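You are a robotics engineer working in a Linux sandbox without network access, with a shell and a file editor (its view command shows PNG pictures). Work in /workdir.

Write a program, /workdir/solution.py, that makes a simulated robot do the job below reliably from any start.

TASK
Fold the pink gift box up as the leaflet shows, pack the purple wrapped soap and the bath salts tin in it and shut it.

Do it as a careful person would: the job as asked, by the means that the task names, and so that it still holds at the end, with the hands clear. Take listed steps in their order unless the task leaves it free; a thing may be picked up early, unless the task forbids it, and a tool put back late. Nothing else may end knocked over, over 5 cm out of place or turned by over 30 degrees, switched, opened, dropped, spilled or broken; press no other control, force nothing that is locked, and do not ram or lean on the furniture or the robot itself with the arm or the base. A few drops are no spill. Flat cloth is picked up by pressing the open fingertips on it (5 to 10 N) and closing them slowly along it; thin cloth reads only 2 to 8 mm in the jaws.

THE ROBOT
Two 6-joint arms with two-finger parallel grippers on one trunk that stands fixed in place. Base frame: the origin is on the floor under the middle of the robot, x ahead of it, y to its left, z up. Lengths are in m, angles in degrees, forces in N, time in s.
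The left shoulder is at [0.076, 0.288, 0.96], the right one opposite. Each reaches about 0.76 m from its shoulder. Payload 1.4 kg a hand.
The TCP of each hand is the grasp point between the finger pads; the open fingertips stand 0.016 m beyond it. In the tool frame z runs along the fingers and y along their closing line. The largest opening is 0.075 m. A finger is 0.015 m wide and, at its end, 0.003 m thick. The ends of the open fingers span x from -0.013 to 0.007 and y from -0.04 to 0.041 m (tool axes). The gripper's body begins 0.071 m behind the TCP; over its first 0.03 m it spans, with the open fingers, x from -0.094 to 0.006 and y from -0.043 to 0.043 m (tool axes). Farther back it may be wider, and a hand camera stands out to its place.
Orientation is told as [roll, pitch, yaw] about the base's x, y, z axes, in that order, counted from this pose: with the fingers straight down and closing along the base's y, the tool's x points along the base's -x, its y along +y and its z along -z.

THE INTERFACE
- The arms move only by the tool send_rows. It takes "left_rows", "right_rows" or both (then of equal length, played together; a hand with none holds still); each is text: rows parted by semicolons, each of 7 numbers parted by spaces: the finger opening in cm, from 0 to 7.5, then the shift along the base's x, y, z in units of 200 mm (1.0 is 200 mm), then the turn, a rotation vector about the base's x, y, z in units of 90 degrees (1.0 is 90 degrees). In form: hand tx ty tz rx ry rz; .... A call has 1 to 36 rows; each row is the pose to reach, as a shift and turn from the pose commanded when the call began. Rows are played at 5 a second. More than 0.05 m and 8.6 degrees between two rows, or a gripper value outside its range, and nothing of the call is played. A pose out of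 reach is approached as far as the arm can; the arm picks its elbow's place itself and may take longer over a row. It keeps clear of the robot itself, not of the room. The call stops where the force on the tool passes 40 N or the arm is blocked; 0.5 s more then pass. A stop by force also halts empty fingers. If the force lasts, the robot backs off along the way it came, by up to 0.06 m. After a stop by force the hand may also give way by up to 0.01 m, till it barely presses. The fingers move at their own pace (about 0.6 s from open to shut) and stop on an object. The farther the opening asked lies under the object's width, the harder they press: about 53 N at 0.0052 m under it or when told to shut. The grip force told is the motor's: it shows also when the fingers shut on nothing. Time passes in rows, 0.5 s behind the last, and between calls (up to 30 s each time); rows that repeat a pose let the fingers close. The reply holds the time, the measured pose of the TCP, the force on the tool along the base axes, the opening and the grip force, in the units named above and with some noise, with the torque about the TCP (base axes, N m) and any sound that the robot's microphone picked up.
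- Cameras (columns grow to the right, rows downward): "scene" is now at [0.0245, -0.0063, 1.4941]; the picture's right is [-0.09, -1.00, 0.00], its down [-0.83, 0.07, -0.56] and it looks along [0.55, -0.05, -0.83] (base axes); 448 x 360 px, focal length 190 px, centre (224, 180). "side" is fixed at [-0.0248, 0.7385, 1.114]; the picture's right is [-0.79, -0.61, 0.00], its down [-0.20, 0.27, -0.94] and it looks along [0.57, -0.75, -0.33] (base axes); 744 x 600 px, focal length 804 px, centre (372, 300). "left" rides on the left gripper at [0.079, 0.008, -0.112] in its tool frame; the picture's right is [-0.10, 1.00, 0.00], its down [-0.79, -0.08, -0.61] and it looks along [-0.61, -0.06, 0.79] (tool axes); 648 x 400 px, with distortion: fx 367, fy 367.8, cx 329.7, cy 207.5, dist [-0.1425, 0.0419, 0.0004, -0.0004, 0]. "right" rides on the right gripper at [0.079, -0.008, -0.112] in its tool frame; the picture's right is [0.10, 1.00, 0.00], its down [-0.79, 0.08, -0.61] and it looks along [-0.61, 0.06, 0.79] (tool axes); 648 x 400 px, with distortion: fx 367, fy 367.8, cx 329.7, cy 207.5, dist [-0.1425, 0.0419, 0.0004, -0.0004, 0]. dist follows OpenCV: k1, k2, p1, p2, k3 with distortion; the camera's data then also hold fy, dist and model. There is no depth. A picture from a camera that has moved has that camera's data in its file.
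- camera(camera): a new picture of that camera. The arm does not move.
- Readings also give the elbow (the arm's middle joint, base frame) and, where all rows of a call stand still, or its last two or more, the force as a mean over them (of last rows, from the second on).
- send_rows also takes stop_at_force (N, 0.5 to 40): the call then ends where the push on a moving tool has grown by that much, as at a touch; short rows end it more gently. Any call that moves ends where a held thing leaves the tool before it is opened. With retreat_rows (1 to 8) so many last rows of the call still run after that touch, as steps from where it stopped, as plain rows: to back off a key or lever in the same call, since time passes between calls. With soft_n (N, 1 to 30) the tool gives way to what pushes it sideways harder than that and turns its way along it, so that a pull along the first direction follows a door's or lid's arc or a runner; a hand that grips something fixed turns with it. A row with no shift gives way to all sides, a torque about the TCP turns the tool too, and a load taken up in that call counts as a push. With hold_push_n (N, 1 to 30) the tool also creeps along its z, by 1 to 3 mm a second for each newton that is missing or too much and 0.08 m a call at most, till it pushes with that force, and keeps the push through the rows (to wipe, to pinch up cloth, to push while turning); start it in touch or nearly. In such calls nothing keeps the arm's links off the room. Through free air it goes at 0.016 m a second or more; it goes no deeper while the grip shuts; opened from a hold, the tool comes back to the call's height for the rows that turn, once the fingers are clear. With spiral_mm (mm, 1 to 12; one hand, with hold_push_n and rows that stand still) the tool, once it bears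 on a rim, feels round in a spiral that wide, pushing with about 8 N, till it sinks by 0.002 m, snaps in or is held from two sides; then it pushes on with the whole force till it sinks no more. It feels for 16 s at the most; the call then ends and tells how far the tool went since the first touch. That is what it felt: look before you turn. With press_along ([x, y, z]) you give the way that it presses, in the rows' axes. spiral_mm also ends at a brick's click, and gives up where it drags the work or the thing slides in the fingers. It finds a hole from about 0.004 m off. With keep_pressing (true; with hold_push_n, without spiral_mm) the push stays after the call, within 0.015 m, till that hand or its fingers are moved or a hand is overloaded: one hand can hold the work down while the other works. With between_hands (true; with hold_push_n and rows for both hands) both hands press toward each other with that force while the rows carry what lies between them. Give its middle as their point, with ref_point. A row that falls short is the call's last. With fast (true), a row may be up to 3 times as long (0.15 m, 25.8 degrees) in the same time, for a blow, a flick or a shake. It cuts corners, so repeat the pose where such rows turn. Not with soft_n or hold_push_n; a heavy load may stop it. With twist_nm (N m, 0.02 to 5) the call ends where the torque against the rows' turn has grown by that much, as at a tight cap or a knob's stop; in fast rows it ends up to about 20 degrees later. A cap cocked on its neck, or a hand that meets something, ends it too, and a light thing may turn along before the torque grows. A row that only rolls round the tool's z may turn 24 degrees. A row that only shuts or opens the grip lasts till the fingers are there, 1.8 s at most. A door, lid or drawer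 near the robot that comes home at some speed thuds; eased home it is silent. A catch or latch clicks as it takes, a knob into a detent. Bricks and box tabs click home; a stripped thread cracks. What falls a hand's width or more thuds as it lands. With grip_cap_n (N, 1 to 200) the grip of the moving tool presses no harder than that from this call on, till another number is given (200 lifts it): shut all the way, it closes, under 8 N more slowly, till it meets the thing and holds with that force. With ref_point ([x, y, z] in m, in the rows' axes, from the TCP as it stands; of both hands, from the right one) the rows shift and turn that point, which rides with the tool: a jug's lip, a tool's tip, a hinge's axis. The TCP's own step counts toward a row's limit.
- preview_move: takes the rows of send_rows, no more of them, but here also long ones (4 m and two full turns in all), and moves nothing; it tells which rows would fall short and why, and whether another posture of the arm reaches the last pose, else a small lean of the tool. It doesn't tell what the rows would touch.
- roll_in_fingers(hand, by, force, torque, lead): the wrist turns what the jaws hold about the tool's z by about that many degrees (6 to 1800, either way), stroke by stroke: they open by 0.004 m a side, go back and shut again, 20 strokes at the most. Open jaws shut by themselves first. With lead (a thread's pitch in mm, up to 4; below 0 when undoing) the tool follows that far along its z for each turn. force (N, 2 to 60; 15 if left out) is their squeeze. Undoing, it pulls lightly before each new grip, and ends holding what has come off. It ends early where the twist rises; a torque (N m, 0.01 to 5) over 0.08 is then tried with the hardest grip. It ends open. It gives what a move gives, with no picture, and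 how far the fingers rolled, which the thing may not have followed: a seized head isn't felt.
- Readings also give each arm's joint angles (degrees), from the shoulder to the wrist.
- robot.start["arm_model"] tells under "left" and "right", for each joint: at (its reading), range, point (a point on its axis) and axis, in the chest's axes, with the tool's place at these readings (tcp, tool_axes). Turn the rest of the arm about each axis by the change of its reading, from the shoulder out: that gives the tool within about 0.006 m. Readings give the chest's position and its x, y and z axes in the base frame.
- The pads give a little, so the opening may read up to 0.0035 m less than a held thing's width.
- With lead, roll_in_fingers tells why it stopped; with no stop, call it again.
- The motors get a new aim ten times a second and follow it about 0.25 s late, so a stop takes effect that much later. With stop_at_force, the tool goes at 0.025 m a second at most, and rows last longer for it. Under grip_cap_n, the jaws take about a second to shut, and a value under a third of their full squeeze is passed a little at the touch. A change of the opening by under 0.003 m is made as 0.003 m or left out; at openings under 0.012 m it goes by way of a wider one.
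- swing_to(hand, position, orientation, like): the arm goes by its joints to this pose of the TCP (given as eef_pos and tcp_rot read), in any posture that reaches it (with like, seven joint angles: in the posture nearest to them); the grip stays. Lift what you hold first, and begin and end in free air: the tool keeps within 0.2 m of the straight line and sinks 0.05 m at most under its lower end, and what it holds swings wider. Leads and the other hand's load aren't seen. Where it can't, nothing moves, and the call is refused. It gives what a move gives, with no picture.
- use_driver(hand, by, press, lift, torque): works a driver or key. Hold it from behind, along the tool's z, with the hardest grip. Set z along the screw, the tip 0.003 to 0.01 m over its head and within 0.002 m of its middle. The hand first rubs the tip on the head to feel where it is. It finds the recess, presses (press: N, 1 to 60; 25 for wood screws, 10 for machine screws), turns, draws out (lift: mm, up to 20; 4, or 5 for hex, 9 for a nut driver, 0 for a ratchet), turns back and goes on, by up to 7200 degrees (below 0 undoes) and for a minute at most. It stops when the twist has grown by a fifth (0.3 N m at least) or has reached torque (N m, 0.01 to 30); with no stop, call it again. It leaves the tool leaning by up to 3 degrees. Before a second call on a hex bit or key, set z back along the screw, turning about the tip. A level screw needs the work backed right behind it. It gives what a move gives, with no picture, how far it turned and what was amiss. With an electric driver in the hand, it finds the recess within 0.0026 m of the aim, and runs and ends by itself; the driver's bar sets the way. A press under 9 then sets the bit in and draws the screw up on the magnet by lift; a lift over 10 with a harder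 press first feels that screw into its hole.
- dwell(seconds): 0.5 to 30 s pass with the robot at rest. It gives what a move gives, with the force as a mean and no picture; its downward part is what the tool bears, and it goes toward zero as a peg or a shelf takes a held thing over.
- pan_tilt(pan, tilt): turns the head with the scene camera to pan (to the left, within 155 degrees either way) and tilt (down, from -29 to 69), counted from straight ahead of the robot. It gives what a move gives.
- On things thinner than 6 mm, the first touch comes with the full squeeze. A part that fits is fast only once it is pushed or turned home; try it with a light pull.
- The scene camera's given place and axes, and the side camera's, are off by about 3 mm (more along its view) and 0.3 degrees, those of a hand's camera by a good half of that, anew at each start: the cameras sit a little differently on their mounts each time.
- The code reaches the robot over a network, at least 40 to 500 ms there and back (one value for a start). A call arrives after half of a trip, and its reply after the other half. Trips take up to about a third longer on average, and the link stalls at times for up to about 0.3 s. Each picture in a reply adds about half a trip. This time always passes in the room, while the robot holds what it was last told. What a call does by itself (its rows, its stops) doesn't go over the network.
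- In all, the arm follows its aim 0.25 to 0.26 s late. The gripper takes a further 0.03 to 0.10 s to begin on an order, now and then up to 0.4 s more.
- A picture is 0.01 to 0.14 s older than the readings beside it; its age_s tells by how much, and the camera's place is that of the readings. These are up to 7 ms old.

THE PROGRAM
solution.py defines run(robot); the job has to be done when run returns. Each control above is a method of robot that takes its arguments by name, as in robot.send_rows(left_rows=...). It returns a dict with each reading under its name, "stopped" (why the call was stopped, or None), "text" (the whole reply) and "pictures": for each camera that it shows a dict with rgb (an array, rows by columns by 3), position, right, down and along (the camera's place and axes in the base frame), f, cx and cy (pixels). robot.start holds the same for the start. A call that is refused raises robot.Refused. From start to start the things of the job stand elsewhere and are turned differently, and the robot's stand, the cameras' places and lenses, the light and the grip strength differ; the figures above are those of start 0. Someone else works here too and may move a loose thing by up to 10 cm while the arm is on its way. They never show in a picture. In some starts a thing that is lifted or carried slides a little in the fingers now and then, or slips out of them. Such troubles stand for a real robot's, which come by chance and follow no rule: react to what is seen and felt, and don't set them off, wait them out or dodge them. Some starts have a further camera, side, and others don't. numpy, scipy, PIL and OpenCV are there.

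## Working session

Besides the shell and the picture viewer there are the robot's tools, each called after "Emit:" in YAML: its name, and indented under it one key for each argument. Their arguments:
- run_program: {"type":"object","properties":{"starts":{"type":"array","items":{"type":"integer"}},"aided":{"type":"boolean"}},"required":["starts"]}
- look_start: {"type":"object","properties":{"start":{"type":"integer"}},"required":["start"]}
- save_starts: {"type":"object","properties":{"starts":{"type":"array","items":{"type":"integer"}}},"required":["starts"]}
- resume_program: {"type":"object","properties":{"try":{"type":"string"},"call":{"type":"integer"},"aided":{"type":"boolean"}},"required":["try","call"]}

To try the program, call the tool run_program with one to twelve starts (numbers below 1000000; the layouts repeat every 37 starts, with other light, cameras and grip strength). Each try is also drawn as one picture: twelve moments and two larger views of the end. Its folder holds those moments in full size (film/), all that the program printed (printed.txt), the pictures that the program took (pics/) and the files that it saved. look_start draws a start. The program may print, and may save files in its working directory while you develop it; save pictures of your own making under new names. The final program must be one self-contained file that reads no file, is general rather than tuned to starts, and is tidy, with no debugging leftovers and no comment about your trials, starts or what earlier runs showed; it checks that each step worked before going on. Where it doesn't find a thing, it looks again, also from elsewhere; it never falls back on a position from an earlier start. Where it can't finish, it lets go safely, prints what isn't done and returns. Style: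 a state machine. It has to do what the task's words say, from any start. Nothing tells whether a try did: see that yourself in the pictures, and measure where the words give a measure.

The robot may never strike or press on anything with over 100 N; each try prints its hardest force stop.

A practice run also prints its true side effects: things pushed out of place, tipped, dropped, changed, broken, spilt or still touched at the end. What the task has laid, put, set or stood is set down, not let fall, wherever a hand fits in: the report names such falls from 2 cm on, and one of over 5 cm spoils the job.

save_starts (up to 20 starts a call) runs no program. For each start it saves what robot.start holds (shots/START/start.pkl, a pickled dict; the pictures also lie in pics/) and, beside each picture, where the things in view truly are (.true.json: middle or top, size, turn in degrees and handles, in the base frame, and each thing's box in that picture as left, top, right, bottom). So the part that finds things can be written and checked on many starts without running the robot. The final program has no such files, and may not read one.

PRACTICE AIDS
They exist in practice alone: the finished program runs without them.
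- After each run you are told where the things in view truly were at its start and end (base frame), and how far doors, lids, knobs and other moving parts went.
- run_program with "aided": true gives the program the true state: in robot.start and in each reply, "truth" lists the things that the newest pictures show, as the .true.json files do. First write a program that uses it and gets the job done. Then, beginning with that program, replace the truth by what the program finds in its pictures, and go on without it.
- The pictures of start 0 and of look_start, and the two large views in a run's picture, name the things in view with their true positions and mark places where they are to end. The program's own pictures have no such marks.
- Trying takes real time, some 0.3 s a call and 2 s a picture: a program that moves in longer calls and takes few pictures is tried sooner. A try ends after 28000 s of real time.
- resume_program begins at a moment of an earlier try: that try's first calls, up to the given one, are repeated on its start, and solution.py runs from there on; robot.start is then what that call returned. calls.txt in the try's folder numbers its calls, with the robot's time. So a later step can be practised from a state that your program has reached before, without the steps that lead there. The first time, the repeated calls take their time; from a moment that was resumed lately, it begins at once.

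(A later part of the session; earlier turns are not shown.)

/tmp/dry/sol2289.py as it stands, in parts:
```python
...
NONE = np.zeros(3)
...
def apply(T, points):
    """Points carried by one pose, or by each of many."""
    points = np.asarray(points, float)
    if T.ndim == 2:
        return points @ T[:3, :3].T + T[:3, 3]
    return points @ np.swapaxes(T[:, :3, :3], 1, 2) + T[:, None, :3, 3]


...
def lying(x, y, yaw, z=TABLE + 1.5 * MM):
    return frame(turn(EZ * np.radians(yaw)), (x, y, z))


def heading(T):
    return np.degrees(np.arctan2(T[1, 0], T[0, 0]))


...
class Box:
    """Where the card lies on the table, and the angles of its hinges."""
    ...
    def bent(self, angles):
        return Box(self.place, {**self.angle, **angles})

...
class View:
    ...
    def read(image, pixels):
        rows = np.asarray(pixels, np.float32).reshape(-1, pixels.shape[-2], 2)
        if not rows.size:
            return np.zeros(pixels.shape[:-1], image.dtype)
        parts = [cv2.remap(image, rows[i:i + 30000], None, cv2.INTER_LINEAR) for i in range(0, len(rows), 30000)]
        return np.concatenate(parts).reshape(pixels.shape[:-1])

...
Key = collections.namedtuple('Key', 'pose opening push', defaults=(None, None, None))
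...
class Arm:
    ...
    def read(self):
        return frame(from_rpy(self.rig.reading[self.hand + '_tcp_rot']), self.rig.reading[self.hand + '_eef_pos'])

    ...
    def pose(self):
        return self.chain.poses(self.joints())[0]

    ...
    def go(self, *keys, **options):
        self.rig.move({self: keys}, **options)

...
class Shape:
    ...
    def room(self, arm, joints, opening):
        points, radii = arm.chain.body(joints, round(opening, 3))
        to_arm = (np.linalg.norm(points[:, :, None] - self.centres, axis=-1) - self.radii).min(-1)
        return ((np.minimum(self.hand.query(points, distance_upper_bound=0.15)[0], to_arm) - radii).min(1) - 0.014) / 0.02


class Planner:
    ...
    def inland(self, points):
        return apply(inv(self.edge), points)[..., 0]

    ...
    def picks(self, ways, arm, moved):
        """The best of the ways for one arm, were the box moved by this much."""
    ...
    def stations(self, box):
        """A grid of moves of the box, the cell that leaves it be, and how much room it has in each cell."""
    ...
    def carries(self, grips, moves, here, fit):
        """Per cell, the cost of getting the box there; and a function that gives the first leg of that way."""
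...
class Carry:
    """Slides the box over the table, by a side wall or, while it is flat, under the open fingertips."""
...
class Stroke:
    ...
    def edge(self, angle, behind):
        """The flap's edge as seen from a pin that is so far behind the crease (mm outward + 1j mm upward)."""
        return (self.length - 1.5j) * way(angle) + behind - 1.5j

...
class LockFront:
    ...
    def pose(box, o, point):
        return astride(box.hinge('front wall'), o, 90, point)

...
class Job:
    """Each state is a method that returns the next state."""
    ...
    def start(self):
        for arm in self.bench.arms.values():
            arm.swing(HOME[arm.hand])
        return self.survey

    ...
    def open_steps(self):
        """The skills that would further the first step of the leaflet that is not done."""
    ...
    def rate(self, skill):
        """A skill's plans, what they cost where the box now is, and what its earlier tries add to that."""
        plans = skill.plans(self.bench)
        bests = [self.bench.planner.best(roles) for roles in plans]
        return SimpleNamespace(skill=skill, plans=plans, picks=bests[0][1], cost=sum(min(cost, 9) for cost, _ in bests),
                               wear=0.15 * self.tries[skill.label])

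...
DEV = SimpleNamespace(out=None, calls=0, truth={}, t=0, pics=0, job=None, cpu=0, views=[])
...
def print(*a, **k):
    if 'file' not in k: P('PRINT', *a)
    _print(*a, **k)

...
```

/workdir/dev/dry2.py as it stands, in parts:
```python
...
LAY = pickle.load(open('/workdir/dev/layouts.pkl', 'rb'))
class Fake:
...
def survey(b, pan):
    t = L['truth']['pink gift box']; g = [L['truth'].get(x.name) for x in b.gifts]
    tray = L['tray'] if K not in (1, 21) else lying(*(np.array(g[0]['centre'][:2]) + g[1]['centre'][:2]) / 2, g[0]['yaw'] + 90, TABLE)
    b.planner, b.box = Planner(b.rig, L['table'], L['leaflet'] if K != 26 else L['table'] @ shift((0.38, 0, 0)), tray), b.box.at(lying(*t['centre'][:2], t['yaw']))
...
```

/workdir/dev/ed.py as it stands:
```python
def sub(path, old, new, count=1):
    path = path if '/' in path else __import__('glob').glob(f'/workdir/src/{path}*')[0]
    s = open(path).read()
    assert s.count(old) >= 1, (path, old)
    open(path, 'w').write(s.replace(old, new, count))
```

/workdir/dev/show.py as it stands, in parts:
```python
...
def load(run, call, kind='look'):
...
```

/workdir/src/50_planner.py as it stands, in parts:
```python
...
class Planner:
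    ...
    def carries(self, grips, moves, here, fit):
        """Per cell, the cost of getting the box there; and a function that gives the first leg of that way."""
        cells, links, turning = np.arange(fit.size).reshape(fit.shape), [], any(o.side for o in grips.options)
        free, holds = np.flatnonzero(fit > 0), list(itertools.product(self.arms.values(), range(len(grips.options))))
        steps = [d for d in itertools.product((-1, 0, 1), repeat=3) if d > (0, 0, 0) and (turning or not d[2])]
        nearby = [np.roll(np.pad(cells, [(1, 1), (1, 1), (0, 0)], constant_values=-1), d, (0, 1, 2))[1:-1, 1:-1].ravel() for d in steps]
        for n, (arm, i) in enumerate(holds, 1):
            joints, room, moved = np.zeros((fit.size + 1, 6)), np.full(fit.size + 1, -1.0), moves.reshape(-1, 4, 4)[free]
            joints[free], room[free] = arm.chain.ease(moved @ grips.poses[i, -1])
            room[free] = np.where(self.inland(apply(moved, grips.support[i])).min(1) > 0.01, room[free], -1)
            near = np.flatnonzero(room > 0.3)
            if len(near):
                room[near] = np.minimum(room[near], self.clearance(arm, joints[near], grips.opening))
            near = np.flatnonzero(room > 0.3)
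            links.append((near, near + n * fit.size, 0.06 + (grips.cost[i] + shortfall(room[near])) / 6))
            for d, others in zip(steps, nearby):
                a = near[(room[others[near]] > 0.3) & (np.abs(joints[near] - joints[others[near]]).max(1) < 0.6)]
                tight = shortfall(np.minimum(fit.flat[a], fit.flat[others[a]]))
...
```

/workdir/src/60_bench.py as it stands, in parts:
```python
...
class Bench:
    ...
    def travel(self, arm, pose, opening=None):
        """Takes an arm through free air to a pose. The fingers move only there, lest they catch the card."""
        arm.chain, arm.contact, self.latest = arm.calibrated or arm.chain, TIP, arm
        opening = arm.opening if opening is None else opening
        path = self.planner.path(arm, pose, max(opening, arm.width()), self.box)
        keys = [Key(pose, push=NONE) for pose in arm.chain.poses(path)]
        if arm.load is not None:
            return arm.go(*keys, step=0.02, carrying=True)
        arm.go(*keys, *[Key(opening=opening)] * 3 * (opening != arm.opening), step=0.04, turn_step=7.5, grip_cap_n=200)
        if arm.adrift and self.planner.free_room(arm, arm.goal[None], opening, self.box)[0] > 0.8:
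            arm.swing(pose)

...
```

```bash
cd /workdir; cat src/90_dev.py; cat dev/build.py; cat dev/dry2.py; cat dev/ed.py dev/sum.sh dev/part.sh dev/x6.py
```

```text
# ================================================================ development hooks
import base64, io, pickle, time, zlib, traceback, os
CONFIG = {}
#CONFIG#
DEV = SimpleNamespace(out=None, calls=0, truth={}, t=0, pics=0, job=None, cpu=0, views=[])
def P(*a):
    if DEV.out is None: DEV.out = open('out.txt', 'w')
    print(f'[{DEV.calls} t{DEV.t:.0f} c{time.process_time() - DEV.cpu:.0f}]', *a, file=DEV.out, flush=True)
def fm(v): return ','.join(str(int(round(x))) for x in v)
def short(n): return n.replace('pink gift box ', '').replace('lid wing', 'wing').replace('lid flap', 'flap')
def ab(k): return ''.join(w[0] for w in k.split()) if ' ' in k else k
def angles(A): return ' '.join(f'{ab(k)}={v:.0f}' for k, v in A.items() if abs(v) > 1.5)
def true_box():
    t = DEV.truth.get('pink gift box')
    if not t: return ''
    A = {short(k): v['now'] for k, v in DEV.truth.items() if k.startswith('pink gift box ') and 'now' in v}
    return f"{fm(np.array(t['centre']) * 1000)} yaw {t['yaw']:.1f} tilt {t.get('tilt', 0):.0f} " + angles({k: A[k] for k in PANELS if k in A})
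def est_box(box): return f"{fm(box.point(0, 0, 0, 'base') * 1000)} yaw {wrapped(heading(box.place)):.1f} " + angles(box.angle)

def tru(name): return next((v['now'] for k, v in DEV.truth.items() if short(k) == name), 0)
def NOTE(s, skill, o, box):
    if not DEV.truth or not CONFIG.get('notes', 1): return
    arm = o.arm; H = box.hinge(skill.name); R = H[:3, :3].T; z = -(R @ arm.pose()[:3, 2]); a = tru(skill.name)
    tips = [apply(inv(H) @ arm.pose(), inner_tip(o, m * arm.width())) * 1000 for m in (1, -1)]
    P(f'   {s:7} a={a:5.1f} lean {np.degrees(np.arctan2(-z[0], z[2])):5.1f} w {arm.width() * 1000:.1f} g {arm.grip()} pin {fm(tips[0])} out {fm(tips[1])}',
      'card', fm(R @ (DEV.truth['pink gift box']['centre'] - box.point(0, 0, 0, 'base')) * 1000), 'F', fm(R @ arm.rig.reading[arm.hand + '_force']), 'cmd', fm([np.linalg.norm(gap(arm.commanded, arm.read())[:3]) * 1000]))
_call = Rig.call
def call(self, name, **k):
    try: r = _call(self, name, **k)
    except Setback as e: P('REFUSED', name, e); raise
    DEV.calls += 1; DEV.t = r.get('time', DEV.t)
    for t in r.get('truth') or []: DEV.truth[t['name']] = t
    if name == 'camera' and CONFIG.get('pics', 1):
        for c, p in r['pictures'].items(): cv2.imwrite(f'my_{DEV.calls:04d}_{c}.jpg', p['rgb'][..., ::-1], [cv2.IMWRITE_JPEG_QUALITY, 92])
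    if r.get('stopped'): P('  stopped:', r['stopped'][:90])
    if 'heard' in r['text']: P('  ', re.findall('heard:.*', r['text']))
    if 'out of reach' in r['text']: P('   out of reach')
    return r
Rig.call = call

def changes():
    now = true_box().replace('yaw ', 'y=').replace('tilt ', 't=').split(); old = getattr(DEV, 'told', []); DEV.told = now
    return ' '.join([w for w in now if w not in old] + [w.split('=')[0] + '=0' for w in old if '=' in w and not any(v.startswith(w.split('=')[0] + '=') for v in now)])
_move = Rig.move
def move(self, keys, **k):
    f = sys._getframe(1)
    while f.f_code.co_name in ('go', 'move'): f = f.f_back
    try: _move(self, keys, **k)
    finally:
        if CONFIG.get('moves', 1) and f.f_code.co_name not in ('travel',):
            for a in keys:
                P(f"    {f.f_code.co_name[:4]}:{f.f_lineno % 1000} {a.hand[0]} miss {fm(a.miss() * 1000)} w{a.width() * 1000:.0f} {'p ' + fm(a.push) if a.push.any() else ''} F {fm(self.reading[a.hand + '_force'])}",
                  changes() if CONFIG.get('moves', 1) > 1 else '')
import sys
Rig.move = move

def traced(cls, name, before=None, after=None):
    old = getattr(cls, name)
    def new(self, *a, **k):
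        if before: before(self, *a, **k)
        r = old(self, *a, **k)
        if after: after(self, r, *a, **k)
        return r
    new.__name__ = name
    setattr(cls, name, new)

def light(view):
    v = copy.copy(view); v.__dict__.pop('odds', None); v.__dict__.pop('arm', None)
    return dict(pose=v.pose, f=v.f, centre=v.centre, size=v.size, clear=cv2.imencode('.png', v.clear)[1], jpg=cv2.imencode('.jpg', v.rgb[..., ::-1], [cv2.IMWRITE_JPEG_QUALITY, 96])[1])
def keep(kind, bench, views, **more):
    if CONFIG.get('pics', 1):
        pickle.dump(dict(views=[light(v) for v in views], place=bench.box.place, angle=bench.box.angle, fixed=bench.fixed, unsure=bench.unsure,
                         guesses=[g.angle for g in bench.guesses], truth=DEV.truth, **more), open(f'v_{DEV.calls:04d}_{kind}.pkl', 'wb'))
def fit_text(f): return f'n {f.count}/{f.expected} share {f.share:.2f} score {f.score:.0f} missed {[ab(m) for m in f.missed]}'
def explained(b, f, views):
    P('  explain', len(views), fit_text(f), '|', est_box(f.box))
    keep('look', b, views, fit=(f.box.place, f.box.angle, [v.pose for v in f.views]))
traced(Bench, 'explain', None, explained)
traced(Bench, 'look', None, lambda b, r: (P('SEEN ', est_box(b.box)), P('TRUE ', true_box())))
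traced(Bench, 'register', None, lambda b, f, v, reach: (P('  register', fit_text(f), fm(gap(f.views[0].pose, v.pose) * np.repeat([1000, 57.3], 3))),
                                                      keep('reg', b, [v], fit=(f.box.place, f.box.angle, [u.pose for u in f.views]))))
traced(Bench, 'survey', None, lambda b, r, pan: P('SURVEY', est_box(b.box), '| true', true_box(), '| edge', fm(b.planner.edge[:2, 3] * 1000),
       {k: fm(t.pose[:3, 3] * 1000) for k, t in b.planner.things.items()}))
traced(Bench, 'find', None, lambda b, r, g: P('FOUND', g.name, fm(g.place[:3, 3] * 1000), round(heading(g.place)), 'packed' * (g.spot is not None),
       '| true', [(fm(np.array(t['centre']) * 1000), t.get('yaw')) for k, t in DEV.truth.items() if k == g.name]))
_fit_arm = fit_arm
def fit_arm(arm, fits, values, centre):
    v, m = _fit_arm(arm, fits, values, centre)
    P('  cal', arm.hand, np.degrees(v[:6]).round(1), 'moved', fm(v[12:15] * 1000), np.degrees(v[15:]).round(1), 'misfit', m.round(1)); return v, m
_refine = refine
def refine(views, box, *a):
    f = _refine(views, box, *a)
    if sys._getframe(1).f_code.co_name == 'glance':
        P('  glance', fit_text(f), 'view', (gap(f.views[0].pose, views[0].pose) * np.repeat([1000, 57.3], 3)).round(1), 'box', fm(gap(f.box.place, box.place)[:2] * 1000))
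        keep('glance', DEV.job.bench, views, fit=(f.box.place, f.box.angle, [u.pose for u in f.views]))
    return f
def option(o): return o.arm.hand + ' ' + ' '.join(f'{k}={v:.2f}' if isinstance(v, float) else f'{k}={v}' for k, v in vars(o).items() if np.isscalar(v))
def chose(j, r):
    if r.__name__ == 'carry': P('== CARRY for', j.skill.label, option(j.leg), '->', est_box(j.bench.box.at(j.leg.moves[-1] @ j.bench.box.place))[:24])
    elif r.__name__ == 'work': P('== WORK', j.skill.label, ' | '.join(map(option, j.picks)))
    else: P('==', r.__name__)

class Saver(pickle.Pickler):
    def persistent_id(self, o):
        if o is DEV.job.bench.rig.robot: return 'robot'
        if isinstance(o, type) and globals().get(o.__name__) is o and o.__module__ == Box.__module__: return 'class ' + o.__name__
        if callable(o) and getattr(o, '__name__', '') == '<lambda>': return 'tint %d' % [g.tint for g in DEV.job.bench.gifts].index(o)
        if isinstance(o, np.ndarray) and o.size > 200000 and (o.ndim == 3 or o.dtype == np.float32): return 'none'
        if o is DEV.job.bench.rig.reading: return 'reading'
class Loader(pickle.Unpickler):
    def persistent_load(self, k):
        return {'robot': DEV.robot, 'none': None, 'reading': DEV.robot.start}[k] if ' ' not in k else globals().get(k[6:], SimpleNamespace) if k[0] == 'c' else gifts()[int(k[5:])].tint
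class Stop(BaseException): pass
def choosing(j):
    if CONFIG.get('save', 1):
        b = io.BytesIO(); Saver(b).dump((j, DEV.calls, DEV.truth)); open(f'state_{DEV.calls:04d}.bin', 'wb').write(zlib.compress(b.getvalue()))
    if any(s.label.endswith(w) for w in CONFIG.get('until', []) for s in j.open_steps()) or DEV.t > CONFIG.get('time', 1e9) + DEV.t0: raise Stop
traced(Job, 'choose', choosing, chose)
traced(Job, 'after', lambda j, e, s: None if isinstance(e, Setback) else P('CRASH', traceback.format_exc()))
_print = print
def print(*a, **k):
    if 'file' not in k: P('PRINT', *a)
    _print(*a, **k)

def run(robot):
    DEV.cpu, DEV.robot, DEV.t0 = time.process_time(), robot, robot.start.get('time', 0)
    try:
        if 'state' in CONFIG and not (robot.start.get('time', 9) < 0.5):
            DEV.job, DEV.calls, DEV.truth = Loader(io.BytesIO(zlib.decompress(base64.b64decode(CONFIG['state'])))).load()
            DEV.job.start = DEV.job.choose
            exec(CONFIG.get('patch', ''), globals(), dict(job=DEV.job, bench=DEV.job.bench))
        else:
            for t in robot.start.get('truth') or []: DEV.truth[t['name']] = t
            DEV.job = Job(robot)
        DEV.job.run()
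    except Stop: P('STOP')
    except Exception: P('CRASH', traceback.format_exc()); _print('CRASH', traceback.format_exc()[-300:])
    P('END', true_box(), dict(DEV.job.tries), 'setbacks', DEV.job.setbacks)
"""build.py [final] [key=value ...] [state=run/state_N.bin]"""
import sys, glob, base64, ast
final = 'final' in sys.argv[1:]
text = '\n\n'.join(open(f).read().strip('\n') + '\n' for f in sorted(glob.glob('/workdir/src/[1-8]*.py')))
if not final:
    cfg, extra = {}, ''
    for a in sys.argv[1:]:
        k, v = a.split('=', 1)
        if k == 'state':
            r, n = v.split(':'); v = base64.b64encode(open(glob.glob(f'/workdir/runs/{r}*/state_{int(n):04d}.bin')[0], 'rb').read()).decode()
        elif k == 'until': v = v.split(',')
        elif k == 'extra': extra = open(f'/workdir/dev/{v}.py').read()
        elif k != "patch": v = eval(v)
        cfg[k] = v
    text += open('/workdir/src/90_dev.py').read().replace('#CONFIG#', f'CONFIG = {cfg!r}') + extra
compile(text, 'solution.py', 'exec'); open('/workdir/solution.py', 'w').write(text); print(len(text.splitlines()), 'lines')
"""Dry run: perfect robot, perfect eyes. dry2.py layouts..."""
import sys, os, glob, pickle, json
text = '\n\n'.join(open(f).read().strip('\n') + '\n' for f in sorted(glob.glob('/workdir/src/[1-9]*.py'))).replace('#CONFIG#', "CONFIG = dict(pics=0, save=0, moves=0)")
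os.makedirs('/tmp/dry', exist_ok=True); open('/tmp/dry/sol%d.py' % os.getpid(), 'w').write(text)
exec(compile(text, '/tmp/dry/sol%d.py' % os.getpid(), 'exec'))
LAY = pickle.load(open('/workdir/dev/layouts.pkl', 'rb'))
class Fake:
    class Refused(Exception): pass
    def __init__(s, start):
        s.start = dict(start); s.st = {k: v for k, v in start.items() if k not in ('pictures',)}; s.pics = start['pictures']
        s.T = {h: frame(from_rpy(start[h + '_tcp_rot']), start[h + '_eef_pos']) for h in HANDS}; s.rows = 0; s.held = 0
    def put(s, h, T):
        s.T[h] = T; s.st[h + '_eef_pos'] = T[:3, 3].tolist(); s.st[h + '_tcp_rot'] = to_rpy(T[:3, :3]).tolist()
    def reply(s, t=0): s.st['time'] += t + 0.8; return {**s.st, 'stopped': None, 'text': 'heard: click' if isinstance(DEV.job and DEV.job.skill, LockFront) and t == 0.6000000000000001 * 0 + s.mark else ''}
    mark = -1
    def send_rows(s, left_rows=None, right_rows=None, **k):
        for h, rows in (('left', left_rows), ('right', right_rows)):
            if not rows: continue
            A = s.T[h]; n = len(rows.split(';')); assert n <= 36
            for r in rows.split(';'):
                v = np.array(r.split(), float); T = frame(turn(v[4:] * np.pi / 2) @ A[:3, :3], A[:3, 3] + v[1:4] * 0.2); d = gap(T, s.T[h])
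                assert np.linalg.norm(d[:3]) <= 0.05 and np.degrees(np.linalg.norm(d[3:])) <= 8.6 and 0 <= v[0] <= 7.5, ('row', h, d, v)
                s.put(h, T); s.st[h + '_grip_width'] = v[0] / 100; s.rows += 1
                if k.get('grip_cap_n') in (15, 40) and isinstance(DEV.job.skill, Pack): s.held = DEV.job.skill.gift.size[1]
                if k.get('grip_cap_n') == 200: s.held = 0
                if k.get('grip_cap_n') == 10 and DEV.job.bench.box.angle[DEV.job.skill.name] < 25: v[0] += 0.7 + (DEV.job.bench.box.angle[DEV.job.skill.name] > 20) * 1.4
                s.st[h + '_grip_width'] = max(s.held, v[0] / 100)
        return s.reply(n * 0.2)
    def swing_to(s, hand, position, orientation, **k): s.put(hand, frame(from_rpy(orientation), position)); return s.reply(2)
    def dwell(s, seconds): return s.reply(seconds)
    def pan_tilt(s, **k): return s.reply()
def survey(b, pan):
    t = L['truth']['pink gift box']; g = [L['truth'].get(x.name) for x in b.gifts]
    tray = L['tray'] if K not in (1, 21) else lying(*(np.array(g[0]['centre'][:2]) + g[1]['centre'][:2]) / 2, g[0]['yaw'] + 90, TABLE)
    b.planner, b.box = Planner(b.rig, L['table'], L['leaflet'] if K != 26 else L['table'] @ shift((0.38, 0, 0)), tray), b.box.at(lying(*t['centre'][:2], t['yaw']))
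def look(b):
    if isinstance(DEV.job.skill, LockFront): b.rig.clicks = 2
    b.box = b.box.bent(b.fixed); b.unsure, b.guesses = {}, []; P('SEEN', est_box(b.box))
    plans = [v for a in b.arms.values() if a.calibrated for v in b.viewpoints(a, b.box.rim.mean(0), count=10)]
    if not plans: P('NO VIEW')
    else: b.take(min(plans, key=lambda v: v.distance))
def calibrate(b, arm): arm.calibrated = arm.chain
def gfind(g, views, near, reach):
    if g.place is not None: return g.place
    if g.name in TRUE: return TRUE[g.name]
    t = L['truth'][g.name]; return lying(*t['centre'][:2], t['yaw'], TABLE + 0.003 + g.size[2])
_find = Bench.find
def find(b, g):
    if g.place is not None: TRUE[g.name] = g.place
    if isinstance(DEV.job.skill, Pull) and b.hunted: TRUE[g.name] = shift(-unit(g.place[:3, 3] * [1, 1, 0]) * 0.05) @ g.place
    _find(b, g)
def picture(arm): return Bench.view_from(arm, arm.goal)
Bench.survey, Bench.look, Bench.calibrate, Bench.glance, Gift.find, Arm.picture, Bench.find = survey, look, calibrate, lambda b, a: None, gfind, picture, find
NOTE = lambda *a: None
Stroke.felt = lambda s, box, o: (-1.6, o.behind - 0.01 * (DEV.calls % 2))
_print = lambda *a, **k: __builtins__.print(*a, **k) if 'file' in k else None
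for K in map(int, [a for a in sys.argv[1:] if a.isdigit()]):
    L = LAY[K]; os.makedirs(f'/tmp/dry/{K}', exist_ok=True); os.chdir(f'/tmp/dry/{K}'); DEV.out = None; DEV.calls = 0; DEV.job = None; TRUE = {}
    f = Fake(pickle.load(open(f'/workdir/shots/{K}/start.pkl', 'rb')))
    if 'prof' in sys.argv:
        import cProfile, pstats; cProfile.run('run(f)', '/tmp/dry/prof'); pstats.Stats('/tmp/dry/prof').sort_stats('cumtime').print_stats(35)
    else: run(f)
    lines = open('out.txt').read().splitlines()
    __builtins__.print(K, f"edge {L['table'][0, 3]:.2f} yaw {L['truth']['pink gift box']['yaw']:.0f}", lines[-1].split(']')[0][:40], 'carries', sum('CARRY' in l for l in lines), 'works', sum('WORK' in l for l in lines),
                       [l.split('PRINT ')[1][:60] for l in lines if 'PRINT' in l][-4:], 'CRASH' * any('CRASH' in l for l in lines), flush=True)
def sub(path, old, new, count=1):
    path = path if '/' in path else __import__('glob').glob(f'/workdir/src/{path}*')[0]
    s = open(path).read()
    assert s.count(old) >= 1, (path, old)
    open(path, 'w').write(s.replace(old, new, count))
#!/bin/bash
# sum.sh RUN [from] [to]: one line per step
awk -v a=${2:-0} -v b=${3:-9999} '{n=substr($1,2)+0; if (n>=a && n<=b) print}' /workdir/runs/$1/out.txt | grep "== \|TRUE\|PRINT\|CRASH\|FOUND\|heard\|stopped\|REFUSED" | sed 's/ c[0-9]*\]/]/; s/  */ /g; s/ tilt 0//; s/ yaw / y/; s/fold the //; s/== WORK//; s/=\([-0-9]*\)\.00/=\1/g; s/flip=/f/g; s/tilt=/t/g; s/cost=/c/g; s/side=//g; s/behind=[0-9.]* //; s/most=/m/; s/dip=/d/' | python3 -c "
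import sys,re
old=[];line=''
for l in sys.stdin:
    l=l.strip()
    if ' TRUE ' in l:
        w=l.split()[3:]; line+=' => '+' '.join(x for x in w if x not in old); old=w
    else: print(line[:${4:-190}]); line=l
print(line)"
#!/bin/bash
# part.sh run from to [exclude] [width]: log lines by call number
awk -v a=$2 -v b=$3 '{n=substr($1,2)+0; if (n>=a && n<=b) print}' /workdir/runs/$1/out.txt | grep -v "${4:-explain\|glance\|SEEN\|register\|  cal }" | sed 's/ c[0-9]*\]/]/; s/  */ /g; s/ tilt 0//; s/ yaw / y/' | cut -c1-${5:-170}

_go = Arm.go
def go(self, *keys, **k):
    job = DEV.job
    if isinstance(job.skill, RollFront) and job.tries[job.skill.label] == 1 and isinstance(keys[0], Key) and keys[0].opening == 7 * MM and DEV.odd:
        raise Setback('SABOTAGE')
    _go(self, *keys, **k)
Arm.go = go
_run = run
def run(robot):
    t = [t for t in robot.start.get('truth') or [] if t['name'] == 'pink gift box']
    DEV.odd = bool(t) and int(t[0]['centre'][1] * 1000) % 2
    _run(robot)
```

```bash
cd /workdir; python3 - <<'E'
exec(open('dev/ed.py').read())
sub('60', "        arm.go(*keys, *[Key(opening=opening)] * 3 * (opening != arm.opening), step=0.04, turn_step=7.5, grip_cap_n=200)\n",
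"""        if abs(opening - arm.opening) > 0.001:
            keys += [Key(opening=opening)] * 3
        arm.go(*keys, step=0.04, turn_step=7.5, grip_cap_n=200)
""")
E
export OMP_NUM_THREADS=1 OPENBLAS_NUM_THREADS=1; (time timeout 500 python3 dev/dry2.py 22 20 28 0) 2>&1 | tail -8 & (timeout 500 python3 dev/dry2.py 15 8 3 13 2>&1 | tail -5); wait
```

```text
15 edge 0.31 yaw 145 [183 t624 c52 carries 4 works 12 [] CRASH
8 edge 0.21 yaw 175 [191 t633 c51 carries 5 works 12 [] CRASH
3 edge 0.25 yaw -148 [174 t590 c26 carries 3 works 12 [] CRASH
13 edge 0.26 yaw -167 [194 t665 c35 carries 4 works 13 [] CRASH
22 edge 0.26 yaw 29 [206 t693 c65 carries 6 works 12 [] CRASH
20 edge 0.41 yaw 143 [186 t634 c51 carries 3 works 14 ['Setback: the front wall is stuck'] CRASH
28 edge 0.35 yaw 169 [88 t290 c69 carries 1 works 7 ['Setback: no way to fold the right back ear', 'Setback: no way to fold the right back ear', 'Setback: no way to fold the right back ear', 'Not done: fold the left front ear, fold the right front ear,'] 
0 edge 0.31 yaw -14 [183 t651 c27 carries 3 works 14 ['Setback: the front wall is stuck'] CRASH

real	3m39.921s
user	3m16.718s
sys	0m15.391s
```

```bash
cd /workdir; tail -22 /tmp/dry/15/out.txt | cut -c1-200; grep "==\|PRINT" /tmp/dry/28/out.txt | cut -c1-200;  grep "==\|PRINT" /tmp/dry/0/out.txt | cut -c1-200 | tail -6
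```

```text
  File "/tmp/dry/sol2450.py", line 779, in go
    self.rig.move({self: keys}, **options)
    ~~~~~~~~~~~~~^^^^^^^^^^^^^^^^^^^^^^^^^
  File "/tmp/dry/sol2450.py", line 2369, in move
    try: _move(self, keys, **k)
         ~~~~~^^^^^^^^^^^^^^^^^
  File "/tmp/dry/sol2450.py", line 894, in move
    self.play({arm: arm.commands(path + path[-1:] * hold) for arm, path in paths.items()}, carrying, options)
    ~~~~~~~~~^^^^^^^^^^^^^^^^^^^^^^^^^^^^^^^^^^^^^^^^^^^^^^^^^^^^^^^^^^^^^^^^^^^^^^^^^^^^^^^^^^^^^^^^^^^^^^^^
  File "/tmp/dry/sol2450.py", line 915, in play
    reply = self.call('send_rows', **text, **options)
  File "/tmp/dry/sol2450.py", line 2350, in call
    try: r = _call(self, name, **k)
             ~~~~~^^^^^^^^^^^^^^^^^
  File "/tmp/dry/sol2450.py", line 862, in call
    reply = getattr(self.robot, name)(**arguments)
  File "/workdir/dev/dry2.py", line 26, in send_rows
    if k.get('grip_cap_n') == 10 and DEV.job.bench.box.angle[DEV.job.skill.name] < 25: v[0] += 0.7 + (DEV.job.bench.box.angle[DEV.job.skill.name] > 20) * 1.4
                                                             ^^^^^^^^^^^^^^^^^^
AttributeError: 'RollFront' object has no attribute 'name'

[183 t624 c52] END  {'fold the right side': 3, 'fold the left side': 3, 'fold the right front ear': 1, 'fold the left front ear': 1, 'fold the right back ear': 1, 'fold the left back ear': 1, 'roll th
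[3 t10 c8] == CARRY for fold the right side left roll=240 lean=0 cost=0.00 -> 475,173,721 yaw 169.0 
[9 t28 c8] == WORK fold the right side left flip=-1 tilt=0 y=-12 dip=8 most=28 behind=12.80 cost=0.08
[18 t56 c9] == WORK fold the right side left flip=-1 tilt=0 y=12 dip=0 most=36 behind=15.78 cost=0.33
[27 t84 c9] == WORK fold the right side left flip=-1 tilt=0 y=12 dip=0 most=28 behind=21.33 cost=0.40
[36 t112 c9] == WORK fold the right side left flip=-1 tilt=0 y=12 dip=0 most=20 behind=42.48 cost=0.09
[44 t149 c12] == WORK fold the left side left flip=-1 tilt=0 y=-12 dip=2.80 most=28 behind=12.80 cost=1.41
[53 t177 c15] == WORK fold the left side left flip=-1 tilt=0 y=-12 dip=2.80 most=36 behind=14.68 cost=0.99
[62 t204 c17] == WORK fold the left side left flip=-1 tilt=0 y=12 dip=0 most=44 behind=21.32 cost=0.91
[71 t244 c21] PRINT Setback: no way to fold the left front ear
[72 t245 c24] PRINT Setback: no way to fold the left front ear
[73 t247 c27] PRINT Setback: no way to fold the left front ear
[74 t250 c30] PRINT Setback: no way to fold the left front ear
[75 t252 c34] PRINT Setback: no way to fold the right front ear
[76 t254 c37] PRINT Setback: no way to fold the right front ear
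[77 t257 c40] PRINT Setback: no way to fold the right front ear
[78 t259 c43] PRINT Setback: no way to fold the right front ear
[79 t261 c46] PRINT Setback: no way to fold the left back ear
[80 t264 c50] PRINT Setback: no way to fold the left back ear
[81 t266 c53] PRINT Setback: no way to fold the left back ear
[82 t268 c56] PRINT Setback: no way to fold the left back ear
[83 t270 c59] PRINT Setback: no way to fold the right back ear
[84 t273 c62] PRINT Setback: no way to fold the right back ear
[85 t275 c66] PRINT Setback: no way to fold the right back ear
[86 t283 c69] PRINT Setback: no way to fold the right back ear
[87 t285 c69] == give_up
[87 t285 c69] PRINT Not done: fold the left front ear, fold the right front ear, fold the left back ear, fold the right back ear and all that follows.
[124 t450 c25] == WORK fold the left front ear right flip=1 tilt=-95.00 y=-3.00 cost=0.12 | left side=right side flip=-1 tilt=0.00 y=20.00 cost=0.04
[140 t510 c25] == WORK fold the right back ear left flip=-1 tilt=-85.00 y=-3.00 cost=0.07 | right side=left side flip=1 tilt=20.00 y=25.00 cost=0.15
[158 t577 c26] == WORK roll the front wall in right flip=1 tilt=-30 y=-30 cost=0.73 | left side=right side flip=-1 tilt=20.00 y=20.00 cost=0.10
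[171 t618 c26] PRINT Setback: the front wall is stuck
[174 t627 c26] == WORK click the front wall home left flip=1 tilt=0 y=0 cost=0.03
    if k.get('grip_cap_n') == 10 and DEV.job.bench.box.angle[DEV.job.skill.name] < 25: v[0] += 0.7 + (DEV.job.bench.box.angle[DEV.job.skill.name] > 20) * 1.4
```

```bash
cd /workdir; python3 - <<'E'
exec(open('dev/ed.py').read())
sub('dev/dry2.py', "if k.get('grip_cap_n') == 10 and DEV", "if k.get('grip_cap_n') == 10 and isinstance(DEV.job.skill, Stroke) and DEV")
sub('dev/dry2.py', "NOTE = lambda *a: None", "NOTE = lambda *a: None\nArm.miss = lambda a: NONE")
E
grep SEEN /tmp/dry/28/out.txt | sed -n 1,10p; cat dev/st.py
```

```text
[2 t6 c0] SEEN 495,133,721 yaw 169.0 
[8 t26 c8] SEEN 450,198,721 yaw 169.0 
[17 t53 c8] SEEN 450,198,721 yaw 169.0 rs=21
[26 t80 c9] SEEN 450,198,721 yaw 169.0 rs=35
[35 t109 c9] SEEN 450,198,721 yaw 169.0 rs=67
[43 t146 c9] SEEN 450,198,721 yaw 169.0 rs=79
[52 t175 c12] SEEN 450,198,721 yaw 169.0 rs=79 ls=17
[61 t201 c15] SEEN 450,198,721 yaw 169.0 rs=79 ls=35
[70 t241 c17] SEEN 450,198,721 yaw 169.0 rs=79 ls=79
[71 t244 c21] SEEN 450,198,721 yaw 169.0 rs=79 ls=79
"""helpers: load a saved state with the current sources"""
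import glob, sys, os
text = '\n\n'.join(open(f).read() for f in sorted(glob.glob('/workdir/src/[1-9]*.py')))
exec(compile(text, 'all', 'exec'))
np.set_printoptions(precision=2, suppress=True, linewidth=200)
def P(*a): _print(*a)
def state(run, call):
    DEV.robot = SimpleNamespace(start={})
    job, calls, truth = Loader(io.BytesIO(zlib.decompress(open(f'/workdir/runs/{run}/state_{call:04d}.bin', 'rb').read()))).load()
    DEV.job, DEV.truth = job, truth
    return job, job.bench
CONFIG['save'] = 0
```

```bash
cd /workdir; cat > dev/d1.py <<'E'
import sys
sys.argv = sys.argv[:1]
exec(open('/workdir/dev/dry2.py').read())
import builtins; pr = builtins.print
def setup(K_):
    global K, L, TRUE
    K = K_; L = LAY[K]; TRUE = {}
    os.makedirs('/tmp/dry/x', exist_ok=True); os.chdir('/tmp/dry/x')
    f = Fake(pickle.load(open(f'/workdir/shots/{K}/start.pkl', 'rb')))
    DEV.job = j = Job(f); j.start(); j.bench.survey(0)
    for a in j.bench.arms.values(): a.calibrated = a.chain
    return j, j.bench
E
cat > /tmp/a.py <<'E'
exec(open('/workdir/dev/d1.py').read())
j, b = setup(28)
b.box = Box(lying(0.450, 0.198, 169)).bent({'left side': 79, 'right side': 79})
pl = b.planner
moves, here, fit = pl.stations(b.box)
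pr(fit.shape, here, fit[here], (fit > 0).sum())
grips = Carry().grips(b.box); pr(len(grips.options))
cost, leg = pl.carries(grips, moves, here, fit)
pr('reachable', np.isfinite(cost).sum())
pr({k: t.pose[:3, 3].round(3) for k, t in pl.things.items()}, pl.edge[:3, 3], heading(pl.edge))
for a in b.arms.values(): pr([(o.side, o.tilt, round(o.cost, 2)) for o in pl.picks(grips, a, np.eye(4))])
c = cost.reshape(fit.shape)
for yaw in range(24): pr(yaw * 15, (fit[..., yaw] > 0).sum(), np.isfinite(c[..., yaw]).sum(), end=' | ')
w = [j.rate(s) for s in j.open_steps()]
pr([(x.skill.label, x.cost) for x in w])
E
export OMP_NUM_THREADS=1 OPENBLAS_NUM_THREADS=1; python3 /tmp/a.py
```

```text
(14, 14, 24) (np.int64(4), np.int64(9), 0) 3.9122400908145503 1420
16
reachable 1
{'leaflet': array([0.86 , 0.031, 0.757]), 'tray': array([ 0.562, -0.247,  0.733])} [ 0.35466667 -0.00266667  0.72      ] -0.3333333333333333
[('right side', np.float64(0.0), np.float64(0.62)), ('right side', np.float64(0.0), np.float64(0.62)), ('right side', np.float64(-20.0), np.float64(0.73)), ('right side', np.float64(-20.0), np.float64(0.73)), ('right side', np.float64(20.0), np.float64(0.75)), ('right side', np.float64(20.0), np.float64(0.76)), ('right side', np.float64(-40.0), np.float64(1.14))]
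[('right side', np.float64(40.0), np.float64(1.71))]
0 67 1 | 15 55 0 | 30 42 0 | 45 35 0 | 60 23 0 | 75 15 0 | 90 18 0 | 105 29 0 | 120 39 0 | 135 63 0 | 150 83 0 | 165 96 0 | 180 102 0 | 195 103 0 | 210 78 0 | 225 57 0 | 240 52 0 | 255 51 0 | 270 62 0 | 285 62 0 | 300 64 0 | 315 73 0 | 330 74 0 | 345 77 0 | [('fold the left front ear', 9), ('fold the right front ear', 9), ('fold the left back ear', 9), ('fold the right back ear', 9)]
```

```bash
cd /workdir; python3 - <<'E'
exec(open('dev/ed.py').read())
sub('50', "room[free] = np.where(self.inland(apply(moved, grips.support[i])).min(1) > 0.01, room[free], -1)",
 "room[free] = np.minimum(room[free], np.maximum(self.inland(apply(moved, grips.support[i])).min(1) / 0.01, 0.4))")
E
export OMP_NUM_THREADS=1 OPENBLAS_NUM_THREADS=1; python3 /tmp/a.py | head -3; (time timeout 500 python3 dev/dry2.py 22 28) 2>&1 | tail -8 & (timeout 500 python3 dev/dry2.py 15 3 2>&1 | tail -5); wait
```

```text
(14, 14, 24) (np.int64(4), np.int64(9), 0) 3.9122400908145503 1420
16
reachable 1420
15 edge 0.31 yaw 145 [391 t1453 c107 carries 10 works 28 ['The box is folded, packed and shut.'] 
3 edge 0.25 yaw -148 [342 t1238 c93 carries 9 works 25 ['Setback: no way to draw the bath salts tin nearer', 'Setback: no way to draw the bath salts tin nearer', 'Setback: no way to draw the bath salts tin nearer', 'Not done: draw the bath salts tin nearer and all that follow'] 
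22 edge 0.26 yaw 29 [405 t1483 c148 carries 12 works 27 ['The box is folded, packed and shut.'] 
28 edge 0.35 yaw 169 [385 t1404 c90 carries 10 works 28 ['The box is folded, packed and shut.'] 

real	4m1.883s
user	3m46.921s
sys	0m11.889s
```

```bash
cd /workdir; grep "==\|FOUND\|SEEN" /tmp/dry/3/out.txt | tail -12 | cut -c1-220; python3 - <<'E'
import pickle, numpy as np
L = pickle.load(open('/workdir/dev/layouts.pkl','rb'))
for k in range(37):
    t = L[k]['truth']
    print(k, round(L[k]['table'][0,3],2), [(np.round(np.array(t[n]['centre'][:2])*1000).astype(int).tolist(), round(t[n]['yaw'])) for n in ('pink gift box','purple wrapped soap','bath salts tin') if n in t], [round(np.hypot(t[n]['centre'][0]-0.076, t[n]['centre'][1]+0.288),3) for n in ('purple wrapped soap','bath salts tin') if n in t])
E
```

```text
[310 t1113 c82] SEEN 514,315,721 yaw 122.6 fw=90 wt=86 iw=93 bw=50 flap=61 rs=89 rfe=90 rbe=87 rw=97 ls=89 lfe=90 lbe=87 lw=97
[312 t1122 c82] FOUND purple wrapped soap 502,-154,743 -99  | true []
[313 t1125 c82] FOUND bath salts tin 418,-134,744 -103  | true []
[313 t1125 c90] == CARRY for pack the purple wrapped soap left side=right side flip=-1 tilt=0.00 y=0.00 cost=0.00 -> 394,75,721 yaw 167.6 fw=
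[320 t1146 c90] SEEN 394,75,721 yaw 167.6 fw=90 wt=86 iw=93 bw=50 flap=61 rs=89 rfe=90 rbe=87 rw=97 ls=89 lfe=90 lbe=87 lw=97
[321 t1150 c91] == WORK pack the purple wrapped soap right roll=180 lean=0 cant=6 cost=1.06 hand=right half=1 end=-90
[335 t1208 c92] SEEN 394,75,721 yaw 167.6 fw=90 wt=86 iw=93 bw=50 flap=61 rs=89 rfe=90 rbe=87 rw=97 ls=89 lfe=90 lbe=87 lw=97
[337 t1216 c92] FOUND purple wrapped soap 362,77,744 78 packed | true []
[337 t1216 c92] SEEN 394,75,721 yaw 167.6 fw=90 wt=86 iw=93 bw=50 flap=61 rs=89 rfe=90 rbe=87 rw=97 ls=89 lfe=90 lbe=87 lw=97
[338 t1219 c92] SEEN 394,75,721 yaw 167.6 fw=90 wt=86 iw=93 bw=50 flap=61 rs=89 rfe=90 rbe=87 rw=97 ls=89 lfe=90 lbe=87 lw=97
[339 t1221 c93] SEEN 394,75,721 yaw 167.6 fw=90 wt=86 iw=93 bw=50 flap=61 rs=89 rfe=90 rbe=87 rw=97 ls=89 lfe=90 lbe=87 lw=97
[340 t1227 c93] == give_up
0 0.31 [([462, 98], -14), ([556, -250], -80), ([470, -258], -84)] [np.float64(0.482), np.float64(0.395)]
1 0.26 [([469, 245], 168), ([505, -186], -75), ([421, -202], -79)] [np.float64(0.441), np.float64(0.356)]
2 0.26 [([426, 262], -176), ([491, -143], -78), ([406, -155], -82)] [np.float64(0.44), np.float64(0.356)]
3 0.25 [([397, 243], -148), ([502, -154], -99), ([418, -134], -103)] [np.float64(0.447), np.float64(0.375)]
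4 0.36 [([511, 112], 147), ([588, -248], -79), ([503, -258], -83)] [np.float64(0.514), np.float64(0.428)]
5 0.32 [([488, 76], 163), ([562, -322], -93), ([477, -312], -97)] [np.float64(0.487), np.float64(0.402)]
6 0.21 [([350, 246], -150), ([438, -209], -82), ([352, -216], -86)] [np.float64(0.371), np.float64(0.285)]
7 0.35 [([501, 246], 33), ([582, -192], -67), ([501, -220], -71)] [np.float64(0.515), np.float64(0.43)]
8 0.21 [([332, 260], 175), ([441, -163], -92), ([356, -153], -96)] [np.float64(0.386), np.float64(0.311)]
9 0.26 [([447, 222], 172), ([489, -214], -83), ([403, -218], -87)] [np.float64(0.42), np.float64(0.334)]
10 0.26 [([478, 181], -180), ([494, -200], -88), ([408, -196], -92)] [np.float64(0.427), np.float64(0.345)]
11 0.3 [([421, 273], -4), ([547, -165], -109), ([467, -132], -113)] [np.float64(0.487), np.float64(0.421)]
12 0.26 [([416, 267], 2), ([507, -185], -73), ([424, -204], -77)] [np.float64(0.443), np.float64(0.358)]
13 0.26 [([429, 266], -167), ([510, -119], -94), ([424, -107], -98)] [np.float64(0.466), np.float64(0.392)]
14 0.36 [([472, 175], 174), ([604, -256], -85), ([518, -258], -89)] [np.float64(0.529), np.float64(0.443)]
15 0.31 [([486, 102], 145), ([555, -261], -93), ([470, -250], -97)] [np.float64(0.48), np.float64(0.396)]
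16 0.36 [([480, 195], 162), ([598, -204], -91), ([513, -197], -95)] [np.float64(0.529), np.float64(0.446)]
17 0.21 [([410, 244], 15), ([457, -210], -83), ([371, -214], -87)] [np.float64(0.389), np.float64(0.304)]
18 0.21 [([357, 158], -160), ([452, -259], -82), ([367, -265], -86)] [np.float64(0.377), np.float64(0.292)]
19 0.36 [([472, 230], 172), ([596, -199], -85), ([510, -201], -89)] [np.float64(0.528), np.float64(0.443)]
20 0.41 [([552, 210], 143), ([643, -156], -78), ([558, -168], -82)] [np.float64(0.582), np.float64(0.497)]
21 0.21 [([448, 183], 160), ([436, -250], -92), ([351, -241], -96)] [np.float64(0.362), np.float64(0.279)]
22 0.26 [([475, 44], 29), ([495, -287], -71), ([412, -310], -75)] [np.float64(0.419), np.float64(0.337)]
23 0.26 [([449, 321], -9), ([482, -80], -59), ([405, -119], -63)] [np.float64(0.456), np.float64(0.37)]
24 0.21 [([419, 221], 165), ([459, -160], -92), ([374, -151], -96)] [np.float64(0.404), np.float64(0.328)]
25 0.31 [([482, 136], 141), ([539, -239], -79), ([454, -250], -83)] [np.float64(0.466), np.float64(0.38)]
26 0.31 [([467, 191], 148), ([555, -274], -106), ([474, -245], -110)] [np.float64(0.479), np.float64(0.4)]
27 0.36 [([494, 259], 162), ([598, -115], -96), ([513, -99], -100)] [np.float64(0.55), np.float64(0.476)]
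28 0.35 [([495, 133], 169), ([606, -244], -78), ([521, -256], -82)] [np.float64(0.532), np.float64(0.446)]
29 0.26 [([398, 248], -160), ([485, -190], -81), ([399, -198], -85)] [np.float64(0.421), np.float64(0.335)]
30 0.31 [([452, 229], -163), ([533, -178], -107), ([452, -148], -111)] [np.float64(0.47), np.float64(0.401)]
31 0.21 [([372, 163], 6), ([450, -214], -92), ([365, -205], -96)] [np.float64(0.381), np.float64(0.301)]
32 0.26 [([381, 140], 161), ([489, -243], -81), ([404, -251], -85)] [np.float64(0.415), np.float64(0.33)]
33 0.36 [([528, 173], -173), ([586, -211], -89), ([500, -207], -93)] [np.float64(0.516), np.float64(0.432)]
34 0.31 [([474, 274], -174), ([544, -98], -82), ([458, -105], -86)] [np.float64(0.505), np.float64(0.424)]
35 0.36 [([553, 113], 153), ([608, -302], -89), ([522, -297], -93)] [np.float64(0.532), np.float64(0.446)]
36 0.26 [([491, 209], -17), ([482, -224], -100), ([399, -203], -104)] [np.float64(0.411), np.float64(0.334)]
```

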